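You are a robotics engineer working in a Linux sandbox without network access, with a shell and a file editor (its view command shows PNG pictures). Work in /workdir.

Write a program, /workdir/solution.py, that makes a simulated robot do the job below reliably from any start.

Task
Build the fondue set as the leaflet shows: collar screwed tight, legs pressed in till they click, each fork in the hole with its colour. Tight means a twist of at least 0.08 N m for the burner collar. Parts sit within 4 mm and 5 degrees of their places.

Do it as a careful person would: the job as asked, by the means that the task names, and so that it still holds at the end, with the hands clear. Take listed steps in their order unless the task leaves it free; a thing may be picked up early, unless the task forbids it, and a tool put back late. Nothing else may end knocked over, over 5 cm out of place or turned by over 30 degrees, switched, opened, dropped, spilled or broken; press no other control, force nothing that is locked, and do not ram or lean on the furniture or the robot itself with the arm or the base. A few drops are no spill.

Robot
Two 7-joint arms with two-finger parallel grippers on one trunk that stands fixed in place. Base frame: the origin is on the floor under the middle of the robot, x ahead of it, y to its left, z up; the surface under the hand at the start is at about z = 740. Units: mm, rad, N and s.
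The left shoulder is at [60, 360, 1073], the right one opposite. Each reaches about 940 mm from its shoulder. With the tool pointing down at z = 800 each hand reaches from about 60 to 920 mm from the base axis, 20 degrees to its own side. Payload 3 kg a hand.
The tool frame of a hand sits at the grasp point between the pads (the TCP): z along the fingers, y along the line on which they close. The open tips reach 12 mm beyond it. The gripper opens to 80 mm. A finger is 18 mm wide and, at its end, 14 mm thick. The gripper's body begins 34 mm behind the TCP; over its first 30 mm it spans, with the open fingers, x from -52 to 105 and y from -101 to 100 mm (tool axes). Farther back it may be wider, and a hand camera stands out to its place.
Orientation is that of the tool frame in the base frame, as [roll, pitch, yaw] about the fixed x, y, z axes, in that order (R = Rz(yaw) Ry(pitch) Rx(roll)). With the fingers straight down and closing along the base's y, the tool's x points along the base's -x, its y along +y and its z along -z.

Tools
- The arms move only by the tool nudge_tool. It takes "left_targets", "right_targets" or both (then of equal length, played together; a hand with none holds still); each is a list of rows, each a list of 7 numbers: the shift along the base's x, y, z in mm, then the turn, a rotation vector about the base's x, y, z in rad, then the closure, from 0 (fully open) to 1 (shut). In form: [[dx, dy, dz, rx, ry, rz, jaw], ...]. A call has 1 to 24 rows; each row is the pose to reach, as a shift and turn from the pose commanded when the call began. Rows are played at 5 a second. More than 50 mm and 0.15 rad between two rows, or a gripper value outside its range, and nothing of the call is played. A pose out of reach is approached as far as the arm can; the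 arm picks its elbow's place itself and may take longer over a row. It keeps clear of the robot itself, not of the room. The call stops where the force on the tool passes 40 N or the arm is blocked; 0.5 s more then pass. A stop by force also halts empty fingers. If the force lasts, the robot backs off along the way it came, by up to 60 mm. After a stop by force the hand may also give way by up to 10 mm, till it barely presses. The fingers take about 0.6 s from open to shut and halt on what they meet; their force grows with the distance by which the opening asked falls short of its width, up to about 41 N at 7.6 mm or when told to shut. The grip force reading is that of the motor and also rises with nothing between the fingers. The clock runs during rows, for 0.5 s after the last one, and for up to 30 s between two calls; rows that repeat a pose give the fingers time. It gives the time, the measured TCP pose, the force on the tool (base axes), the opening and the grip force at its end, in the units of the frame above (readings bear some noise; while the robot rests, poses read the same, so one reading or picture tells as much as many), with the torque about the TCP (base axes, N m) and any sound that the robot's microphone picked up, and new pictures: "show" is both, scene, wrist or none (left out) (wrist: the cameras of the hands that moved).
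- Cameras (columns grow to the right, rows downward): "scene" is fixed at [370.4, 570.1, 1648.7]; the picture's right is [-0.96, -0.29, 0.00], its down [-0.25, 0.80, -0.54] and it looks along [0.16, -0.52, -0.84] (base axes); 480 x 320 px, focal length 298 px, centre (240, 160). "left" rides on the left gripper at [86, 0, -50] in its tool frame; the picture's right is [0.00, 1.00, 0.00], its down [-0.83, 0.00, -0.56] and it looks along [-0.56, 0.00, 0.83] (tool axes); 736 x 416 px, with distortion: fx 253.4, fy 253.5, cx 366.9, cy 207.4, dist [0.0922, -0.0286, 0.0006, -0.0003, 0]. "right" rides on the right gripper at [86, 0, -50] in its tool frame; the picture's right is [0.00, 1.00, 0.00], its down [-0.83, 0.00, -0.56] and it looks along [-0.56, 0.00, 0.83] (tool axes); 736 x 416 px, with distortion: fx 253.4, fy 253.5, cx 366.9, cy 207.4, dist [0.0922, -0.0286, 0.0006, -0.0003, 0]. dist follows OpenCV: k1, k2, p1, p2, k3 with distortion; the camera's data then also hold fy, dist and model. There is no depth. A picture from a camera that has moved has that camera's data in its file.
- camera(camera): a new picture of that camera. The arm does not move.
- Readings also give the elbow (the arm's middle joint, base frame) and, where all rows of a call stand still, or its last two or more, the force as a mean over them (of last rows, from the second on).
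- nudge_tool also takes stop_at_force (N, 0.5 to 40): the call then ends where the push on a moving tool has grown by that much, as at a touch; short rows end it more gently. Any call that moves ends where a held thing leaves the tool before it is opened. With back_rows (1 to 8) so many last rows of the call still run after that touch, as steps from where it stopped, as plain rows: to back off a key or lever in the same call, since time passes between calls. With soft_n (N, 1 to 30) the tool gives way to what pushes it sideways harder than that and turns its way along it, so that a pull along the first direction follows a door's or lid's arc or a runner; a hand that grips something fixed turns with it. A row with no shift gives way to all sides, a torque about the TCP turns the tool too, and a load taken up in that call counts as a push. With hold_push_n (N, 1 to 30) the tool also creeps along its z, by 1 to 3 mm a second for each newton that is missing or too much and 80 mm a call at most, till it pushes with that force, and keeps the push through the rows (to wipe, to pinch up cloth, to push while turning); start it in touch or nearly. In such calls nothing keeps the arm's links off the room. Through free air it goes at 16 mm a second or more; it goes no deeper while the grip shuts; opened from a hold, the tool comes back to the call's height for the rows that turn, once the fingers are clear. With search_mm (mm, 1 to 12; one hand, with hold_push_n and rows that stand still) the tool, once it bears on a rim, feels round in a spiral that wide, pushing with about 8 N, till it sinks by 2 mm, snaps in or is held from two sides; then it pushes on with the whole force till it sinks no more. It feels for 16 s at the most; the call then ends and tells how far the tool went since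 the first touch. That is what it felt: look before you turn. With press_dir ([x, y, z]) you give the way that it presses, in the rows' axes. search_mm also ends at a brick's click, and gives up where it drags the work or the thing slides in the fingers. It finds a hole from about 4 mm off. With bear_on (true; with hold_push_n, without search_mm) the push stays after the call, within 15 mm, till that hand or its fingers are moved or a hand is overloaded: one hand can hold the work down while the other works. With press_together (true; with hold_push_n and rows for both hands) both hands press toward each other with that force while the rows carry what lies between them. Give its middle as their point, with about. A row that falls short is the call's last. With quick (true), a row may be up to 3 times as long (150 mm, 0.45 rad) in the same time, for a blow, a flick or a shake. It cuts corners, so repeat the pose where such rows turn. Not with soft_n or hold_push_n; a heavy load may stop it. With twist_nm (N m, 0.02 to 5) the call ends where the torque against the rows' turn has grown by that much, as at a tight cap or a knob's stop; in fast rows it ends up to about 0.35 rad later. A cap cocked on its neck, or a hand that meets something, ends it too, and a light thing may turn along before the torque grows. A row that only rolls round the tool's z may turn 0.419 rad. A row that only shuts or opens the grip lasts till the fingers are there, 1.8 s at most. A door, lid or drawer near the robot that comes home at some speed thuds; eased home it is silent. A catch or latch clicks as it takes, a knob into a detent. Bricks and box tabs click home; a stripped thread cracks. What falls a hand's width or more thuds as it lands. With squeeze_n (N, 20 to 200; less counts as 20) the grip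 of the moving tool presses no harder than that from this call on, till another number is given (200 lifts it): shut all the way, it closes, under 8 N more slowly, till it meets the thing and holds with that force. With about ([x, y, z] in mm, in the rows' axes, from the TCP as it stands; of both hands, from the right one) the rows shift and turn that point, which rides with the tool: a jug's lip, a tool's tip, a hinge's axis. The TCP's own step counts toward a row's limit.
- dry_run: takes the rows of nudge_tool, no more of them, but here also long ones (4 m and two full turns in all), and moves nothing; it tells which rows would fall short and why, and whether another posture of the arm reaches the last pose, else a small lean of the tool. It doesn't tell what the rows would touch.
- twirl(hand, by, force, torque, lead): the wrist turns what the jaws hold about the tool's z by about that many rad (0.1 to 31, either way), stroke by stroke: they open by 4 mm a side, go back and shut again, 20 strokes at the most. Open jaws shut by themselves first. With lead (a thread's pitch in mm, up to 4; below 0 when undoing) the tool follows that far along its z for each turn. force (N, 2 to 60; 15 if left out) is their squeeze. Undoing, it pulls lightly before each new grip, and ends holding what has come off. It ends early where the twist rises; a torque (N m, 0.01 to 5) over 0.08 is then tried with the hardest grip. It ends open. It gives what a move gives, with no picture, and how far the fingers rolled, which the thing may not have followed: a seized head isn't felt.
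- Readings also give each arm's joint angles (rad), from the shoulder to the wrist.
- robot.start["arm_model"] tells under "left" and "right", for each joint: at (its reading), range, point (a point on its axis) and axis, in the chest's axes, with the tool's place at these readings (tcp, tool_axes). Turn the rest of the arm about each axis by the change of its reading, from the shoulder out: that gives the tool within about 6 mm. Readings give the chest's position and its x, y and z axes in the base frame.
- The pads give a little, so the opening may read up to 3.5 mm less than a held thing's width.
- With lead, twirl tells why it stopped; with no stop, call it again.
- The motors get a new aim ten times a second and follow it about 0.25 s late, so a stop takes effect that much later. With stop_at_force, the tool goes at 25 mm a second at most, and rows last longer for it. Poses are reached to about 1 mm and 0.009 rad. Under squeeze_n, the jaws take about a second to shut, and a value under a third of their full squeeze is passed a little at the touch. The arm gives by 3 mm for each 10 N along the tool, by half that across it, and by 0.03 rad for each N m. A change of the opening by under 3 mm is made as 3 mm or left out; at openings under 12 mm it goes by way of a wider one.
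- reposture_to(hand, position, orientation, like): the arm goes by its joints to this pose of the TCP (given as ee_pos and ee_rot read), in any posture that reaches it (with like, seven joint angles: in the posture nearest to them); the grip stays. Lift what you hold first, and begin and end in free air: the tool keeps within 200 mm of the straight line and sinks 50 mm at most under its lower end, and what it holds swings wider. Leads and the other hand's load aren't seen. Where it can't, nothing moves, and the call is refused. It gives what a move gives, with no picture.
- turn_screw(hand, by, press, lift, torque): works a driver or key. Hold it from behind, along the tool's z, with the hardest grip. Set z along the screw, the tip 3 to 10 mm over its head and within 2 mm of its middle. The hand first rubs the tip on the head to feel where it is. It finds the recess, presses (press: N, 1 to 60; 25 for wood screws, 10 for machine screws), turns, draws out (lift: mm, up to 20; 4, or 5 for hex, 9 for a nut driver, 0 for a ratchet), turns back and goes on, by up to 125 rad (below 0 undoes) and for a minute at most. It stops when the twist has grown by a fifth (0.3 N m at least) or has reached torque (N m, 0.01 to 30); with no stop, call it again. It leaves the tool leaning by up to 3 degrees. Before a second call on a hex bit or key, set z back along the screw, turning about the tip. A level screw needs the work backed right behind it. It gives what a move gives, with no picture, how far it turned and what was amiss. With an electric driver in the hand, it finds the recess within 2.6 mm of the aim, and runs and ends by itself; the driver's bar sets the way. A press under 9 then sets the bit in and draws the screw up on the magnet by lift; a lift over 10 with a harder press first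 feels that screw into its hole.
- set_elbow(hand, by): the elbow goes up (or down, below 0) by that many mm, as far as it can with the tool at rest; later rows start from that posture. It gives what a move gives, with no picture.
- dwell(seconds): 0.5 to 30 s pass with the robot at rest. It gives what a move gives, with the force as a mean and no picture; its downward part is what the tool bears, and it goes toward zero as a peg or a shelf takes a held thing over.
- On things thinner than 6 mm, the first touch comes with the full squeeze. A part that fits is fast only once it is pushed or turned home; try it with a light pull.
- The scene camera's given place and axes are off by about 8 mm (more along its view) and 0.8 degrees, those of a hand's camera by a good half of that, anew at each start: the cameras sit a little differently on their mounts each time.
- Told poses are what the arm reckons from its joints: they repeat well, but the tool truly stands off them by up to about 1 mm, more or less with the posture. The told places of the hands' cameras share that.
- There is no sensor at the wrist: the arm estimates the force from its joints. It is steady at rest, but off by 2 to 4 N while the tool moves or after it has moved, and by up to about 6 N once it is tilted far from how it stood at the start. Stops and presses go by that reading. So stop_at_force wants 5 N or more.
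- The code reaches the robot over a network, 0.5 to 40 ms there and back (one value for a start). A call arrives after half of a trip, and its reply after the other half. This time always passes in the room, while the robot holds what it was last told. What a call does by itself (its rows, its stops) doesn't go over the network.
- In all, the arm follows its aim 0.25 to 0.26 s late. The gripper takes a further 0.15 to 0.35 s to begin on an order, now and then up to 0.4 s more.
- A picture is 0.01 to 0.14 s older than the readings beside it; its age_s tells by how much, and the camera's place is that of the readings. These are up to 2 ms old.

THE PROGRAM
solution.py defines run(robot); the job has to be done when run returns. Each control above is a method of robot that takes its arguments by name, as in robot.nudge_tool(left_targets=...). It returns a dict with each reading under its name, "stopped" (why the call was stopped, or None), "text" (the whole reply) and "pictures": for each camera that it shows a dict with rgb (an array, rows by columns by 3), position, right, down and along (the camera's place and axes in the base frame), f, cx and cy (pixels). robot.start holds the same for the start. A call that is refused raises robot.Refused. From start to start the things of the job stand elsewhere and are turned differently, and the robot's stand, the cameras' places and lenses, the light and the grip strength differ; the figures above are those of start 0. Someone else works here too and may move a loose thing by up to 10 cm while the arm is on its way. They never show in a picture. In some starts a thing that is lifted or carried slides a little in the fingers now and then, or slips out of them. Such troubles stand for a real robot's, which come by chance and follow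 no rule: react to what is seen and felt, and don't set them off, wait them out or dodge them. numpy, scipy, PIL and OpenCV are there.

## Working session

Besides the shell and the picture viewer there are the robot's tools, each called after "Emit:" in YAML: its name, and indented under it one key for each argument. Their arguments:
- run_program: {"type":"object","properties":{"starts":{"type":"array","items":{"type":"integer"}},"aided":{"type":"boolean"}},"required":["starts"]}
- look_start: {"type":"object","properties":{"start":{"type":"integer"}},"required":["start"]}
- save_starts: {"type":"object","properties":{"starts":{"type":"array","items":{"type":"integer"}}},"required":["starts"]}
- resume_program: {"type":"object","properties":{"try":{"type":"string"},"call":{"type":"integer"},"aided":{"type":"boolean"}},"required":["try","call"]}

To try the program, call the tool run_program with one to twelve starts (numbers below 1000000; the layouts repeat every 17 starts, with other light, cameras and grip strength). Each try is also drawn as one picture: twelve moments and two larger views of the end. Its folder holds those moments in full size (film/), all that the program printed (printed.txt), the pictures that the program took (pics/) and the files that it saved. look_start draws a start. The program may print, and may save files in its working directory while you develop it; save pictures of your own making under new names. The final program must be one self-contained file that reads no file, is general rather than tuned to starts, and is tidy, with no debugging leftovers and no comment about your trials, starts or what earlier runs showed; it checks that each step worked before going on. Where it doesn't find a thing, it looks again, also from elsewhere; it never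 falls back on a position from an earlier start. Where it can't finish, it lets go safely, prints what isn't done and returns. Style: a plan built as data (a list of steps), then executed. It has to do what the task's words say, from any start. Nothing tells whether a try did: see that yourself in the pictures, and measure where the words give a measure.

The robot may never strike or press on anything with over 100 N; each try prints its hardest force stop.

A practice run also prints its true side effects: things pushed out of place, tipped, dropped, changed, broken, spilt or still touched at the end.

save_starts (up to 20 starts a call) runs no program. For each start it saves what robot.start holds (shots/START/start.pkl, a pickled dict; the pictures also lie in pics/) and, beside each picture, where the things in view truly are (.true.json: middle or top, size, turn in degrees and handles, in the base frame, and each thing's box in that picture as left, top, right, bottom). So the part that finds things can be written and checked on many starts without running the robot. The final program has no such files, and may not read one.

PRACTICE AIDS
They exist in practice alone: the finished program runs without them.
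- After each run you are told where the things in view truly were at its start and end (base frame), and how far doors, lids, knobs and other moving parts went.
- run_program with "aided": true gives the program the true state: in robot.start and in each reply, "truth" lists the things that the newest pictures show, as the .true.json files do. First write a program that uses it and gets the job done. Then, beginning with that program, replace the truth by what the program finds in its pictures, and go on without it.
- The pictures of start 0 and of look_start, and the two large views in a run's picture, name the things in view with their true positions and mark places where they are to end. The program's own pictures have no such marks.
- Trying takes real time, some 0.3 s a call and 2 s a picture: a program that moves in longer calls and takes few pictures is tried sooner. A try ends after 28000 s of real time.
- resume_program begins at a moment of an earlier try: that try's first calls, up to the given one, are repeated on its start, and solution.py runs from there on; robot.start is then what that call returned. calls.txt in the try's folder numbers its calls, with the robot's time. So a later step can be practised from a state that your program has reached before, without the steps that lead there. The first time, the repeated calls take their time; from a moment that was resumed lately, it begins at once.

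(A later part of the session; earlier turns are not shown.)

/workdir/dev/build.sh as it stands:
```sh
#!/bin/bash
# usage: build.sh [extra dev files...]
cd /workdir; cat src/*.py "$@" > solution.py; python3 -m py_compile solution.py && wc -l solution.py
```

```bash
cd /workdir; head -5 runs/051_start230/calls.txt; grep -n 'stopped' runs/051_start230/log.txt | cut -c1-200 | head -60; cat dev/hook.py
```

```text
1 3.2 s nudge_tool
2 7.1 s nudge_tool
3 8.5 s reposture_to
4 12.7 s nudge_tool
5 13.8 s reposture_to
64:[107]    r {'stop_at_force': 7} [544.6  10.7 781.5] F [-1.2 -1.  -1.4] op 52.2 | stopped in row 8 
90:[130]    r {'stop_at_force': 7} [546.1  12.2 795.5] F [-0.3 -0.2 -1.6] op 43.5 | stopped in row 13 
136:[196]    l {'stop_at_force': 7} [545.2  10.4 804.4] F [ 0.6 -1.7  1.4] op 56.7 | stopped in row 9 
138:[197]   twirl l {'by': 22, 'force': 20, 'torque': 0.15, 'lead': 3} [543.7  11.1 799.7] F [ 0.7 -4.4 -1.2] op 72.3 | fingers rolled: 9.442 / strokes: 6 / stopped: the twist at the wrist rose to the
139:[198]   twirl l {'by': 22, 'force': 20, 'torque': 0.15, 'lead': 3} [543.6  10.7 799.7] F [ 0.9 -2.9 -1.2] op 73.8 | fingers rolled: 0.035 / strokes: 2 / stopped: the twist at the wrist rose to the
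170:[230]    r {'stop_at_force': 7} [543.6   9.3 821.2] F [-1.8 -1.6 -2.2] op 15.6 | stopped in row 7 
191:[250]    r {'stop_at_force': 6} [ 450.7 -245.3  776.8] F [ 0.6 -0.4 -0.2] op 52.8 | stopped in row 6 (right hand): the force on the tool passed its limit at 40 N (the readings are from after the s
223:[276]    l {'stop_at_force': 7} [589.7  55.1 836.9] F [ 0.9 -1.5  0.6] op 12.9 | stopped in row 7 
257:[298]    l {'stop_at_force': 7} [590.3 -35.6 846.1] F [ 0.3 -1.6 -0.1] op 12.9 | stopped in row 4 
258:[301]    l {'stop_at_force': 7} [590.6 -36.2 846.2] F [ 0.  -2.4 -1.5] op 12.9 | stopped in row 4 
259:[304]    l {'stop_at_force': 7} [589.7 -35.3 837.2] F [ 0.5 -1.5 -0.3] op 12.9 | stopped in row 8 
294:[326]    l {'stop_at_force': 7} [499.4  54.4 838.1] F [ 1.2 -2.3 -0.6] op 12.9 | stopped in row 7 
324:[348]    l {'stop_at_force': 7} [499.3 -35.5 848.2] F [ 0.8 -2.3 -0.2] op 12.9 | stopped in row 4 
325:[351]    l {'stop_at_force': 7} [499.8 -35.8 848.6] F [ 0.3 -2.4  0. ] op 12.9 | stopped in row 3 
326:[354]    l {'stop_at_force': 7} [499.1 -35.2 839.7] F [ 0.2 -2.7  1.1] op 12.9 | stopped in row 7 
353:[394]    r {'stop_at_force': 7} [600.3 -13.  865. ] F [-0.5 -0.9 -2.9] op 30.6 | stopped in row 9 
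366:[406]    r {} [ 660.5 -327.3  839.4] F [-1.  -0.3 -2.4] op 0.0 | stopped in row 6 (right hand): the held thing left the tool; the commanded pose is now the measured one
391:[455]    r {'stop_at_force': 7} [572.2 -51.2 925.4] F [ 0.5 -1.5 -3.6] op 3.3 | stopped in row 8 
416:[480]    r {'stop_at_force': 7} [ 566.8 -137.6  792.3] F [-0.4 -1.   0.4] op 5.1 | stopped in row 8 
443:[504]    r {'stop_at_force': 7} [ 635.5 -131.   792.4] F [ 1.  -0.8  0.8] op 3.6 | stopped in row 9 
470:[536]    l {'stop_at_force': 7} [ 477.8 -126.7  792.6] F [-0.4 -0.6  0.1] op 53.4 | stopped in row 8 
499:[561]    l {'stop_at_force': 7} [460.  154.2 804.7] F [-1.3  0.3  0.1] op 44.1 | stopped in row 11 
523:[584]    l {'stop_at_force': 6} [639.2 316.5 752.8] F [ 1.5 -1.9 -1.2] op 10.8 | stopped in row 6 
571:[663]    l {'stop_at_force': 6} [674.5 351.3 756.7] F [-0.1 -1.1  0.6] op 10.5 | stopped in row 6 
613:[722]    l {'stop_at_force': 6} [639.2 352.1 753.9] F [ 1.8 -2.7  0.3] op 10.8 | stopped in row 7 


# ---- dev hooks
import pickle, time, re, os, traceback
np.set_printoptions(precision=2, suppress=True, linewidth=220)
KINDS = {k.name: k for k in list(globals().values()) + list(FORKS.values()) if isinstance(k, Kind)}
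LOG = dict(n=0, fits=[], states={}, t=0, truth={}); _T0 = time.time()
_logf = open('log.txt', 'w'); _print = print
def say(*a): _print(f'[{LOG["n"]}]', *a, file=_logf, flush=True)
def print(*a): say('!!', *a)
class Proxy:
    def __init__(s, r): s.r = r; s.start = r.start; s.Refused = r.Refused
    def __getattr__(s, name):
        def call(**k):
            LOG['n'] += 1
            try: rep = getattr(s.r, name)(**k)
            except s.r.Refused as e: say('REFUSED', name, e); raise
            LOG['t'] = rep.get('t', LOG['t'])
            for t in rep.get('truth') or []: LOG['truth'].setdefault(t['name'], []).append((LOG['n'], t))
            if name != 'camera':
                h = k.get('hand') or ('left' if 'left_targets' in k else 'right')
                extra = [l for l in rep['text'].split('\n') if not re.match(r'(t:|left_|right_|chest|stops so far|\w+ joints allow)', l) and l.strip()]
                opts = {a: b for a, b in k.items() if not a.endswith('targets') and a not in ('hand', 'position', 'orientation', 'like')}
                if extra or rep['stopped'] or set(opts) - {'stop_at_force', 'squeeze_n'} or name not in ('nudge_tool', 'reposture_to'):
                    say(' ', name if name != 'nudge_tool' else '', h[0], opts, np.array(rep[h + '_ee_pos']), 'F', np.array(rep[h + '_ft_force']), 'op', rep[h + '_opening'], '|', re.sub(r'; the commanded pose now.*?got|\(\w+ hand\): the force on the tool changed by as much as was asked', '', ' / '.join(extra))[:400])
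            if name != 'camera':
                LOG.setdefault('reads', {})[LOG['n']] = {a: b for a, b in rep.items() if a.startswith(('left_', 'right_'))}
            return rep
        return call
def _state(sc): return dict(level=sc.level, floor=sc.floor, low=sc.low, high=sc.high, things=[(t.kind.name, t.pose, t.seat) for t in sc.things], lost=[t.lost for t in sc.things],
    arms=[(a.mount, a.jaw, sc.things.index(a.held) if a.held in sc.things else None, a.grip, a.span) for a in sc.arms])
def _restore(sc, st):
    sc.level, sc.floor, sc.low, sc.high = st['level'], st['floor'], st['low'], st['high']
    sc.things = [Thing(KINDS[k], p, s) for k, p, s in st['things']]; sc.board = sc.things[0]
    for t, l in zip(sc.things, st.get('lost', ())): t.lost = l
    sc.set_seat(sc.board, np.eye(4))
    for a, (m, j, h, g, l) in zip(sc.arms, st['arms']): a.mount, a.jaw, a.held, a.grip, a.span, a.first_grip = m, j, None if h is None else sc.things[h], g, l, g
_look = Scene.look
def _l(sc, arm):
    v = _look(sc, arm); v.info = dict(n=LOG['n'], hand=arm.name, tool=v.tool, mount=v.mount, arms=[dict(a.readings, pictures=None, text=None, truth=None) for a in sc.arms[:1]][0]); return v
Scene.look = _l
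_fit = Scene.fit
def _f(sc, views, g, *things):
    m = _fit(sc, views, g, *things).merit
    say(f'    fit {g.kind.name} x{len(views)} {-1 if m is None else m:.2f} d', g.change[:3], np.degrees(g.change[3:]).round(1))
    LOG['fits'].append(dict(n=LOG['n'], kind=g.kind.name, edges=g.kind.edges if g.kind is not KINDS.get(g.kind.name) else None, pose=g.pose, best=g.best, slack=g.slack, frame=g.frame, m=m, views=[v.info for v in views], state=_state(sc), things=[sc.things.index(t) for t in things if t in sc.things]))
    return g
Scene.fit = _f
def _wrap(name, before=None, after=None):
    f = globals()[name]
    def g(*a, **k):
        if before: before(*a, **k)
        r = f(*a, **k)
        if after: after(r, *a, **k)
        return r
    globals()[name] = g
def _dump(): pickle.dump(LOG, open('log.pkl', 'wb'))
FITTINGS = [f for st in PLAN if st.action is build_in for f in st.fittings]
def _step(sc, th, f):
    i = next(i for i, g in enumerate(FITTINGS) if g.kind is f.kind and np.allclose(g.seat, f.seat))
    if i not in LOG['states']: LOG['states'][i] = (LOG['n'], _state(sc)); say(f'=== {i} {f.kind.name} t={LOG["t"]:.0f} real={time.time() - _T0:.0f}'); _dump()
_put = put_in; _wrap('put_in', _step)
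_wrap('plan_rescue', lambda sc, th, *a: say('  rescue', th.kind.name))
def _regain(sc, keep_hold): LOG['states'][f'r{LOG["n"]}'] = (LOG['n'], _state(sc)); _dump()
_wrap('regain', _regain)
def _tr(th, p=None):
    p = th.centre if p is None else p; c = [(n, t) for k, v in LOG['truth'].items() if all(w in k for w in th.kind.name.split()) for n, t in v[-12:] if n > LOG['n'] - 3]
    return min(((round(float(length(p - t['centre'])), 1), t['centre'], t['tilt']) for n, t in c), default=None)
_wrap('find_again', None, lambda r, sc, th: say('  found again', th.kind.name, th.centre.round(1), 'lean %.0f' % np.degrees(lean(th.pose)), 'board', apply(inverse(sc.board.pose), [th.centre])[0].round(), _tr(th)))
def _sf(r, sc, th, views, point, reach):
    LOG.setdefault('searches', []).append(dict(n=LOG['n'], state=_state(sc), thing=sc.things.index(th), places=list(th.places), views=[v.info for v in views], point=point, reach=reach, result=r)); _dump()
    m = None if r[1] is None else apply(r[1], [th.kind.middle])[0]
    say('    fallen', th.kind.name, len(views), reach, '%.2f' % r[0], *(() if m is None else (m.round(), int(np.degrees(lean(r[1]))), _tr(th, m))))
_wrap('search_fallen', None, _sf)
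_wrap('set_down', lambda sc, arm, g: say('  set down at', apply(g, [arm.held.kind.middle])[0].round()))
_wrap('take_hold', lambda sc, th, h: say('  pick', h.arm.name, th.centre.round(), 'cost %.1f' % h.cost, 'grip', spot(h.grip.pose).round(), 'z', h.grip.pose[:3, 2], 'q', h.posture),
      lambda r, sc, th, h: say('  picked: op', h.arm.opening, 'F', h.arm.reading('ft_force'), 'M', h.arm.reading('moment')))
_wrap('insert', lambda sc, arm, st: say('  insert'), lambda r, sc, arm, st: say('  inserted at', spot(inverse(sc.board.pose @ r) @ arm.held.pose), 'F', arm.reading('ft_force')))
_G = {}
_wrap('gauge_grip', lambda sc, arm, v: _G.update(g=arm.grip), lambda r, sc, arm, v: (lambda d: (length(spot(d)) > 2.5 or length(turn_between(np.eye(4), d)) > 0.04) and say('  GRIP changed', spot(d), np.degrees(turn_between(np.eye(4), d)), 'op', arm.opening))(inverse(arm.grip) @ _G['g']))
_wrap('search', None, lambda r, v, k, *a: LOG['states'] or say('    search', k.name, len(v), [round(float(m), 2) for m, _ in r]))
_wrap('find', None, lambda r, sc, views, kind, count: say('  found', kind.name, len(views), [apply(p, [kind.middle])[0].round(1).tolist() for p in r]))
_wrap('calibrate', None, lambda r, *a: say('  calibrated %.2f' % r[0], spot(r[1]), np.degrees(heading(r[1])), [spot(m) for m in r[2].values()]))
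def _load(robot, run, i):
    import glob
    L = pickle.load(open(sorted(glob.glob(f'/workdir/runs/{run}*'))[0] + '/log.pkl', 'rb')); n, st = L['states'][i]
    robot.start = LOG['start'] = L.get('start') or pickle.load(open('/workdir/shots/0/start.pkl', 'rb'))
    LOG['n'] = n; sc = Scene(robot); _restore(sc, st); sc.arms[0].readings.update(robot.dwell(seconds=0.5)); return sc
def tr(robot, arm, *names):
    r = robot.camera(camera=arm.name)
    return [(t['name'][-6:], t['centre'], t['yaw'], t['tilt']) for t in r.get('truth', []) if any(n in t['name'] for n in names)]
_run = run
def run(robot):
    LOG['start'] = {k: v for k, v in robot.start.items() if k != 'pictures'}; LOG['start']['pictures'] = {h: {k: v for k, v in p.items() if k != 'rgb'} for h, p in robot.start.get('pictures', {}).items()}
    try: (globals().get('dev_run') or _run)(Proxy(robot))
    except BaseException: e = '\n'.join(l for l in traceback.format_exc().split('\n') if not re.match(r'\s*[~^]+$', l))[-600:]; say(e); _print(e[-300:])
    finally: import resource; say(f'END rss={resource.getrusage(0).ru_maxrss >> 10} t={LOG["t"]:.0f} real={time.time() - _T0:.0f}'); _dump()
_wrap('drag', lambda sc, th, h, s: say('  drag', th.kind.name, th.centre.round(1), h.arm.name, 'stroke', s.round(), 'in rod frame', rotate(inverse(h.pose), s).round(), 'press', spot(h.grip.pose), 'yaw %.0f' % np.degrees(heading(h.grip.pose @ DOWN))))
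```

```bash
cd /workdir; cat src/70_job.py
```

```text
# ------------------------------------------------------------------------------------------ assembly

@dataclass(eq=False)
class Fitting:
    """Where a part belongs and how it gets there."""
    kind: Kind
    seat: np.ndarray                # the part's place in the board's frame
    entry: float                    # how far above that it is clear of what takes it
    base: tuple = (BOARD,)          # the parts on which it is lined up
    stops: tuple = (-4, 3)          # between which heights above its seat it comes to rest if it has gone in
    fasten: callable = None
    settle: callable = None         # the last touch before the fingers leave it
    leans: bool = False             # its hole leaves it so much play that it does not stay upright
    limits: tuple = (3, 0.06)       # how far it may be off, sideways and in angle

    def goal(self, scene):
        return scene.board.pose @ self.seat

    def occupant(self, scene):
        return next((thing for thing in scene.built(self.kind) if length(spot(thing.seat) - spot(self.seat)) < 1), None)

    def miss(self, scene, pose):
        """How far a pose is from the seat: sideways, in height and in angle."""
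        off, folds = inverse(self.goal(scene)) @ pose, self.kind.folds
        yaw = np.angle(np.exp(1j * folds * heading(off))) / folds if folds and not self.fasten else 0
        return length(spot(off)[:2]), spot(off)[2], np.hypot(lean(off), yaw)

    def accepts(self, scene, pose):
        sideways, height, angle = self.miss(scene, pose)
        return sideways < self.limits[0] and abs(height) < 3 + 2 * self.leans and angle < self.limits[1]


def gauge_base(scene, fitting, views):
    """A guess about the board's pose, as told by the parts on which the fitting builds."""
    board, parts = scene.board, scene.built(*fitting.base)
    base = Kind("base", np.concatenate([apply(part.seat, part.kind.skin) for part in parts]),
                [placed(part.seat, part.kind.edges) for part in parts],
                [(colour, apply(part.seat, points)) for part in parts for colour, points in part.kind.swatches])
    track(scene, board, views[:1], 2)
    guess = scene.fit(views, Guess(base, board.pose, (1.5, 1.5, 0.7, 0.003, 0.003, 0.01)), *parts)
    if guess.refuted(LIKELY):
        guess.change[:] = 0
        if len(views) > 2 and track(scene, board, views, least=LIKELY).refuted(LIKELY - 0.1 * board.doubts):
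            board.lost, board.doubts = True, board.doubts + 1
            raise Trouble("the board is not where it was")
    return guess


def line_up(scene, arm, fitting, seat, helpings):
    """Brings the held thing just over its seat by eye; returns the seat's pose.

    The other hand lends so many views, and more where the thing or its base is hard to make out.
    """
    thing, helper, goal, views = arm.held, scene.partner(arm), scene.board.pose @ seat, []
    for _ in range(5):
        views = [scene.look(arm)] + [scene.look(helper) for _ in views[1:2]]
        with suppress(Refusal):
            while len(views) <= helpings:
                views.append(look_at(scene, helper, spot(raised(goal, fitting.entry + 12)), views[-1:]))
        for view in views[1:]:
            view.slack = 3 * view.slack
        held, base = gauge_grip(scene, arm, views), gauge_base(scene, fitting, views)
        if held.refuted(LIKELY + 0.08 * (len(views) == 2)) or base.refuted(LIKELY):
            if helpings < 2:
                helpings += 1
                continue
            if fitting.leans and held.refuted(LIKELY) and len(thing.fitters) < 3:
                regain(scene, keep_hold=False)
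                raise Trouble("it cannot be made out in the fingers")
        elif len(views) > 1:
            adjust(views, [held, base], (1.8, 1.3, 1.0))
            arm.finds_held_at(held.best)
        goal = base.best @ seat
        off = inverse(raised(goal, fitting.entry + 7)) @ thing.pose
        if length(spot(off) * (1, 1, 0.5)) < 2.5 and lean(off) < 0.03:
            break
        if lean(off) > 0.15:
            raise Trouble("it has swung in the fingers")
        arm.move(raised(goal @ arm.grip, fitting.entry + 7), 10)
    return goal


TAPS = np.r_[[np.zeros(3)], hoop(1.0, 0, 5), hoop(1.9, 0, 8)][:, :2]       # where the way in is felt for
CORNER = np.array([-1.0, 1.0, 0.0])     # the way, in the board's frame, in which the forks are made to lean


def way_down(scene, fitting, goal):
    """The poses of a thing in short steps from over its seat to under it.

    A fork cannot stay upright in its wide, square hole. It leans the least with its foot near the corner into which
    it falls, so it is led there, and stops just short of the bottom.
    """
    if not fitting.leans:
        return raised(goal, np.arange(fitting.entry + 1.5, -13, -2.5))
    heights, corner = np.r_[spread_over(fitting.entry + 1.5, 3, 2.5), 3], rotate(scene.board.pose, CORNER)
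    shares = np.interp(heights, (8, 36), (1, 0))
    feet = spot(goal) + np.outer(heights, Z) + np.outer(shares, 2.4 * corner)
    return shift(*feet.T) @ turn(np.cross(Z, 0.013 * corner), shares) @ shift(*-spot(goal)) @ goal


def insert(scene, arm, fitting):
    """Lines the held thing up over its seat and lowers it by feel; returns the seat, turned as the thing is."""
    thing, (lowest, highest) = arm.held, fitting.stops
    thing.fitters.append(arm)
    seat = inverse(scene.board.pose) @ bring_over(scene, arm, fitting.goal(scene), fitting.entry + 45)
    for attempt in range(3):
        goal = line_up(scene, arm, fitting, seat, min(arm.blind + attempt, 2))
        for x, y in TAPS if attempt else TAPS[:6]:
            arm.move(shift(x, y, fitting.entry + 4) @ goal @ arm.grip, 5)
            arm.play(way_down(scene, fitting, shift(x, y) @ goal) @ arm.grip, stop_at_force=7)
            height = spot(thing.pose)[2] - spot(goal)[2]
            if lowest < height < highest:
                return seat
            arm.move(raised(arm.pose, max(fitting.entry + 4 - height, 4)), 8)
            if height <= lowest:
                break
    regain(scene, keep_hold=False)
    raise Trouble("it does not go in")


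def screw_tight(arm):
    """Screws the collar down till the twist stops it twice running."""
    collar, arm.held, stops = arm.held, None, 0
    try:
        for _ in range(5):
            reply = arm.call("twirl", hand=arm.name, by=22, force=20, torque=0.15, lead=3)
            stops = stops + 1 if "twist at the wrist rose" in reply["text"] else 0
            if stops == 2:
                return
        raise Trouble("it does not get tight")
    finally:
        arm.held, arm.jaw = collar, 1 - arm.opening / FULL_OPENING


def press_home(arm):
    """Presses a leg down till it clicks; without a click, a light pull tells whether it is fast."""
    def clicked():
        return "snap" in arm.sounds or "click" in arm.sounds

    arm.stay(8, hold_push_n=30, press_dir=[0, 0, -1])
    if not clicked():
        arm.feel(raised(arm.pose, -26), 38, 2)
    arm.ease_off()
    if not clicked():
        start = arm.pose
        fast = arm.feel(raised(start, 7), 6, 1)
        arm.feel(start, 6, 2)
        if not fast:
            if max(map(lean, arm.held.places)) > 0.6:       # it was picked up lying, so it is upside down now
                arm.finds_held_at(arm.held.pose @ END_FOR_END)
            raise Trouble("it does not click")


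def take_up_play(scene, arm):
    """Pushes the rail against its pins the way the forks will push it, so that it cannot shift under those that stand."""
    arm.play(shift(*np.outer((0.8, 1.7, 1.7, 1.7), rotate(scene.board.pose, CORNER)).T) @ arm.pose)


def stand_free(scene, arm):
    """Opens the fingers while they press a fork lightly down, so that its foot cannot kick out."""
    arm.play(raised(arm.pose, -np.array([1.5, 3, 4, 5, 5])))
    fork_, arm.held = arm.held, None
    arm.set_opening(arm.opening + 24)
    arm.held = fork_


def spun_pose(scene, thing, views):
    """The thing's pose, turned about its axis to where its handle shows."""
    poses = thing.pose @ turn(Z, np.linspace(-0.6, 0.6, 61))
    scene.expose(views, thing)
    return poses[np.argmax(likeness(views, thing.kind, poses, close=True) * fairness(views, thing.kind, thing.pose, poses))]


def confirm(scene, fitting, thing, views):
    """Checks by eye that a thing sits in its place; where the views leave doubt, it adds some from other sides."""
    for extra in range(4):
        if len(views) > fitting.leans:
            track(scene, scene.board, views, 2)
            if fitting.leans:
                guess = Guess(thing.kind, thing.pose, (1, 1, 1.5, 0.06, 0.06, 0.01), frame=raised(thing.pose, fitting.entry / 2))
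            else:
                pose = spun_pose(scene, thing, views) if thing.kind is POT else thing.pose
                guess = Guess(thing.kind, pose, (2, 2, 2, 0.03, 0.03, 0.16 if fitting.fasten else 0.05))
            present = (scene.fit(views, guess, thing).merit or 0) > PRESENT - 0.03 * extra
            if present and fitting.accepts(scene, guess.best):
                return scene.set_seat(thing, thing.seat @ turn(Z, guess.change[5]))
        if extra < 3:
            views = views[-2:] + [look_at(scene, nearest_arm(scene, thing.centre), thing.centre, views[-1:] * extra, (200, 260, 330))]
    scene.set_seat(thing, None)
    thing.pose, thing.lost = guess.best, not present
    raise Trouble("it does not sit right")


def rescue_past_pot(scene, thing):
    """Rescues a thing; if the pot bars the way to it, that is lifted off meanwhile."""
    try:
        rescue(scene, thing)
    except Hopeless:
        pots = [pot for pot in scene.built(POT) if length(spot(pot.pose) - thing.centre) < 330]
        if thing.lost or not pots or len(pots[0].fitters) > 4:
            raise
        scene.set_seat(pots[0], None)
        try:
            persist(scene, rescue, pots[0])
            persist(scene, rescue, thing)
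        finally:
            build_in(scene, CHEESE_POT)


def fetch(scene, thing, goal):
    """Takes a thing up with a grip that suits its goal, by way of the table if need be; returns the arm."""
    for arm in scene.arms:
        if arm.held is thing:
            return arm
    for _ in range(6):
        try:
            hold, stop = plan_carry(scene, thing, goal)
        except Refusal:
            rescue_past_pot(scene, thing)
            continue
        pick(scene, thing, hold)
        if stop is None:
            return hold.arm
        set_down(scene, hold.arm, stop)
    raise Trouble("no grip suits its place")


def grip_in_place(scene, thing):
    """Grips a thing where it stands; returns the arm."""
    hold = best_of(map(cheapest, stances(scene, thing, thing.pose)))
    if not hold:
        raise Trouble("no hand can take it")
    take_hold(scene, thing, hold)
    return hold.arm


def put_in(scene, thing, fitting):
    """Builds one thing in and checks it. What stands in its place already is at most gripped anew, to be fastened."""
    sideways, height, angle = fitting.miss(scene, thing.pose)
    if thing.seat is not None or not fitting.fasten and fitting.accepts(scene, thing.pose):
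        scene.set_seat(thing, fitting.seat)
        return confirm(scene, fitting, thing, [])
    if fitting.fasten and sideways < 3 and height < fitting.stops[1] and angle < 0.08:
        arm, seat = grip_in_place(scene, thing), fitting.seat
    else:
        arm = fetch(scene, thing, fitting.goal(scene))
        seat = insert(scene, arm, fitting)
    try:
        if fitting.fasten:
            if min(length(spot(grip.pose) - spot(arm.grip)) for grip in GRIPS[thing.kind] if not grip.cost) > 8:
                raise Trouble("it needs a better grip")
            park(scene, scene.partner(arm))
            fitting.fasten(arm)
        if fitting.settle:
            fitting.settle(scene, arm)
        scene.set_seat(thing, seat)
    finally:
        if arm.held:
            let_go(scene, arm)
    confirm(scene, fitting, thing, [scene.look(arm)])


def nearest(things, kind, goal):
    loose = (thing for thing in things if thing.kind is kind and thing.seat is None)
    return min(loose, key=lambda thing: (thing.put_off, length(thing.centre - spot(goal))))


def build_in(scene, fittings):
    """Builds in the parts of one step; one that fails is tried again after the others."""
    for last_turn in (len(fittings) == 1, True):
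        for fitting in fittings:
            if not fitting.occupant(scene):
                thing = nearest(scene.things, fitting.kind, fitting.goal(scene))
                try:
                    persist(scene, put_in, thing, fitting)
                except Trouble:
                    thing.put_off = True
                    if last_turn:
                        raise


def move_closer(scene, thing, goal, built):
    """Moves a thing to where it can still be fetched once the built things stand."""
    for _ in range(3):
        if thing.toppled:
            rescue(scene, thing)
    hold, stop = plan_carry(scene, thing, goal, built)
    if stop is not None:
        pick(scene, thing, hold)
        set_down(scene, hold.arm, stop)


def bring_near(scene, fittings):
    """Moves those parts of the coming steps to the front that the stand and the pot would bar the way to."""
    later = list(scene.things)
    for fitting in fittings:
        goal = fitting.goal(scene)
        thing = nearest(later, fitting.kind, goal)
        later.remove(thing)
        if fitting.kind in (BOWL, RAIL):
            with suppress(Trouble):
                persist(scene, move_closer, thing, goal, later, attempts=4)
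        later.append(Thing(fitting.kind, goal, fitting.seat))


def look_over(sights, scene, fittings):
    """Checks once more, looking at some points over the board, parts that only lie in their places; puts right what has come out."""
    views = []
    for point in apply(scene.board.pose, sights):
        for _ in range(2):
            with suppress(Trouble):
                views.append(look_at(scene, nearest_arm(scene, point), point, views[-1:], (260, 330, 400)))
    for fitting in fittings:
        with suppress(Trouble):
            confirm(scene, fitting, fitting.occupant(scene), views)
    build_in(scene, fittings)


# ---------------------------------------------------------------------------------------------- plan

@dataclass
class Step:
    title: str
    action: callable
    fittings: list = ()


LID = [Fitting(SNUFFER, shift(z=28.5), 7, (COLLAR,))]
LEGS = [Fitting(LEG, shift(x, y, -10), 10, stops=(-2, 5.5), fasten=press_home) for x, y in SOCKETS]
POT_RING = [Fitting(RING, shift(z=85), 12, (LEG,))]
CHEESE_POT = [Fitting(POT, shift(z=94.7) @ turn(Z, np.radians(-20)), 10, (RING,), (-9, 6))]
BOWLS = [Fitting(BOWL, shift(x, -135, -RECESS_DEPTH), 12) for x in (0, 66, -66)]
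FORK_RAIL = [Fitting(RAIL, shift(y=145), 16, settle=take_up_play)]
FORK_SET = [Fitting(FORKS[colour], shift(x, 145, 0), 45, (RAIL,), (0, 30), settle=stand_free, leans=True, limits=(5, 0.15))
            for colour, x in reversed(RAIL_HOLES.items())]

PLAN = [
    Step("find the parts", lambda scene, _: survey(scene)),
    Step("set the burner bowl into the board", build_in, [Fitting(BURNER, shift(z=-RECESS_DEPTH), 12)]),
    Step("put the fuel cup into the burner bowl", build_in, [Fitting(CUP, shift(z=-8), 22, (BURNER,))]),
    Step("screw the collar tight", build_in, [Fitting(COLLAR, shift(z=9.5), 16, (BURNER, CUP), (3, 9), screw_tight)]),
    Step("put the snuffer on", build_in, LID),
    Step("bring far parts within reach", bring_near, LEGS + POT_RING + CHEESE_POT + BOWLS + FORK_RAIL),
    Step("press the legs in", build_in, LEGS),
    Step("see that the snuffer still sits", partial(look_over, [(0, 0, 40)]), LID),
    Step("lay the ring on the legs", build_in, POT_RING),
    Step("set the pot on the middle of the ring", build_in, [replace(CHEESE_POT[0], limits=(2.5, 0.05))]),
    Step("set the pickle bowls into the board", build_in, BOWLS),
    Step("set the fork rail on its pins", build_in, FORK_RAIL),
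    Step("stand each fork in the hole of its colour", build_in, FORK_SET),
    Step("look the set over", partial(look_over, [(0, 145, 90), (0, -100, 40)]), CHEESE_POT + BOWLS + FORK_RAIL + FORK_SET),
]


def withdraw(scene):
    """Leaves the hands empty and clear of the work."""
    for arm in scene.arms:
        with suppress(Trouble):
            if arm.held:
                put_aside(scene, arm)
            abandon(scene, arm)
            lift_clear(scene, arm)
    for arm in scene.arms * 3:
        with suppress(Trouble):
            park(scene, arm)


def run(robot):
    scene = Scene(robot)
    for index, step in enumerate(PLAN):
        try:
            step.action(scene, step.fittings)
        except Exception as trouble:        # whatever it was, the hands still have to let go and get clear
            print(f"Stopped, because {trouble}. Not done:", "; ".join(step.title for step in PLAN[index:]))
            break
    else:
        print("The fondue set is built.")
    withdraw(scene)
```

```bash
cd /workdir; dev/build.sh; wc -l solution.py; python3 -m pyflakes solution.py 2>&1 | head; python3 -c "import ast;ast.parse(open('solution.py').read())"; grep -n 'open(\|pickle\|truth\|print(\|trial\|debug\|TODO\|import ' solution.py; sed -n 1,30p solution.py; cp solution.py tmp/solution_clean_051.py
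```

```text
2356 solution.py
2356 solution.py
python3.13: No module named pyflakes
7:from contextlib import contextmanager, suppress
8:from dataclasses import dataclass, field, replace
9:from functools import cached_property, partial
10:from itertools import product
12:import cv2
13:import numpy as np
14:from scipy.spatial import cKDTree
15:from scipy.spatial.transform import Rotation
269:    "pickle bowl", lathe_skin((0, 0), (24, 0), (24, 12), (28, 24), (28, 42)),
1974:            print(f"Mishap with the {thing.kind.name}: {trouble}.")
2326:    Step("set the pickle bowls into the board", build_in, BOWLS),
2352:            print(f"Stopped, because {trouble}. Not done:", "; ".join(step.title for step in PLAN[index:]))
2355:        print("The fondue set is built.")
"""Builds the fondue set in the order of its leaflet.

The hand cameras are calibrated on the board, every part is found by matching a model of its edges
and colours, and PLAN (at the end of the file) is then worked off step by step.
Lengths are in mm, angles in rad, forces in N. A pose is a 4 x 4 matrix.
"""
from contextlib import contextmanager, suppress
from dataclasses import dataclass, field, replace
from functools import cached_property, partial
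from itertools import product

import cv2
import numpy as np
from scipy.spatial import cKDTree
from scipy.spatial.transform import Rotation

X, Y, Z = np.eye(3)


class Trouble(Exception):
    """An action did not come out as it should."""


class Hopeless(Trouble):
    """Trying again is of no use as things stand."""


class Refusal(Trouble):
    """Something could not be done, but nothing has come to harm."""
```

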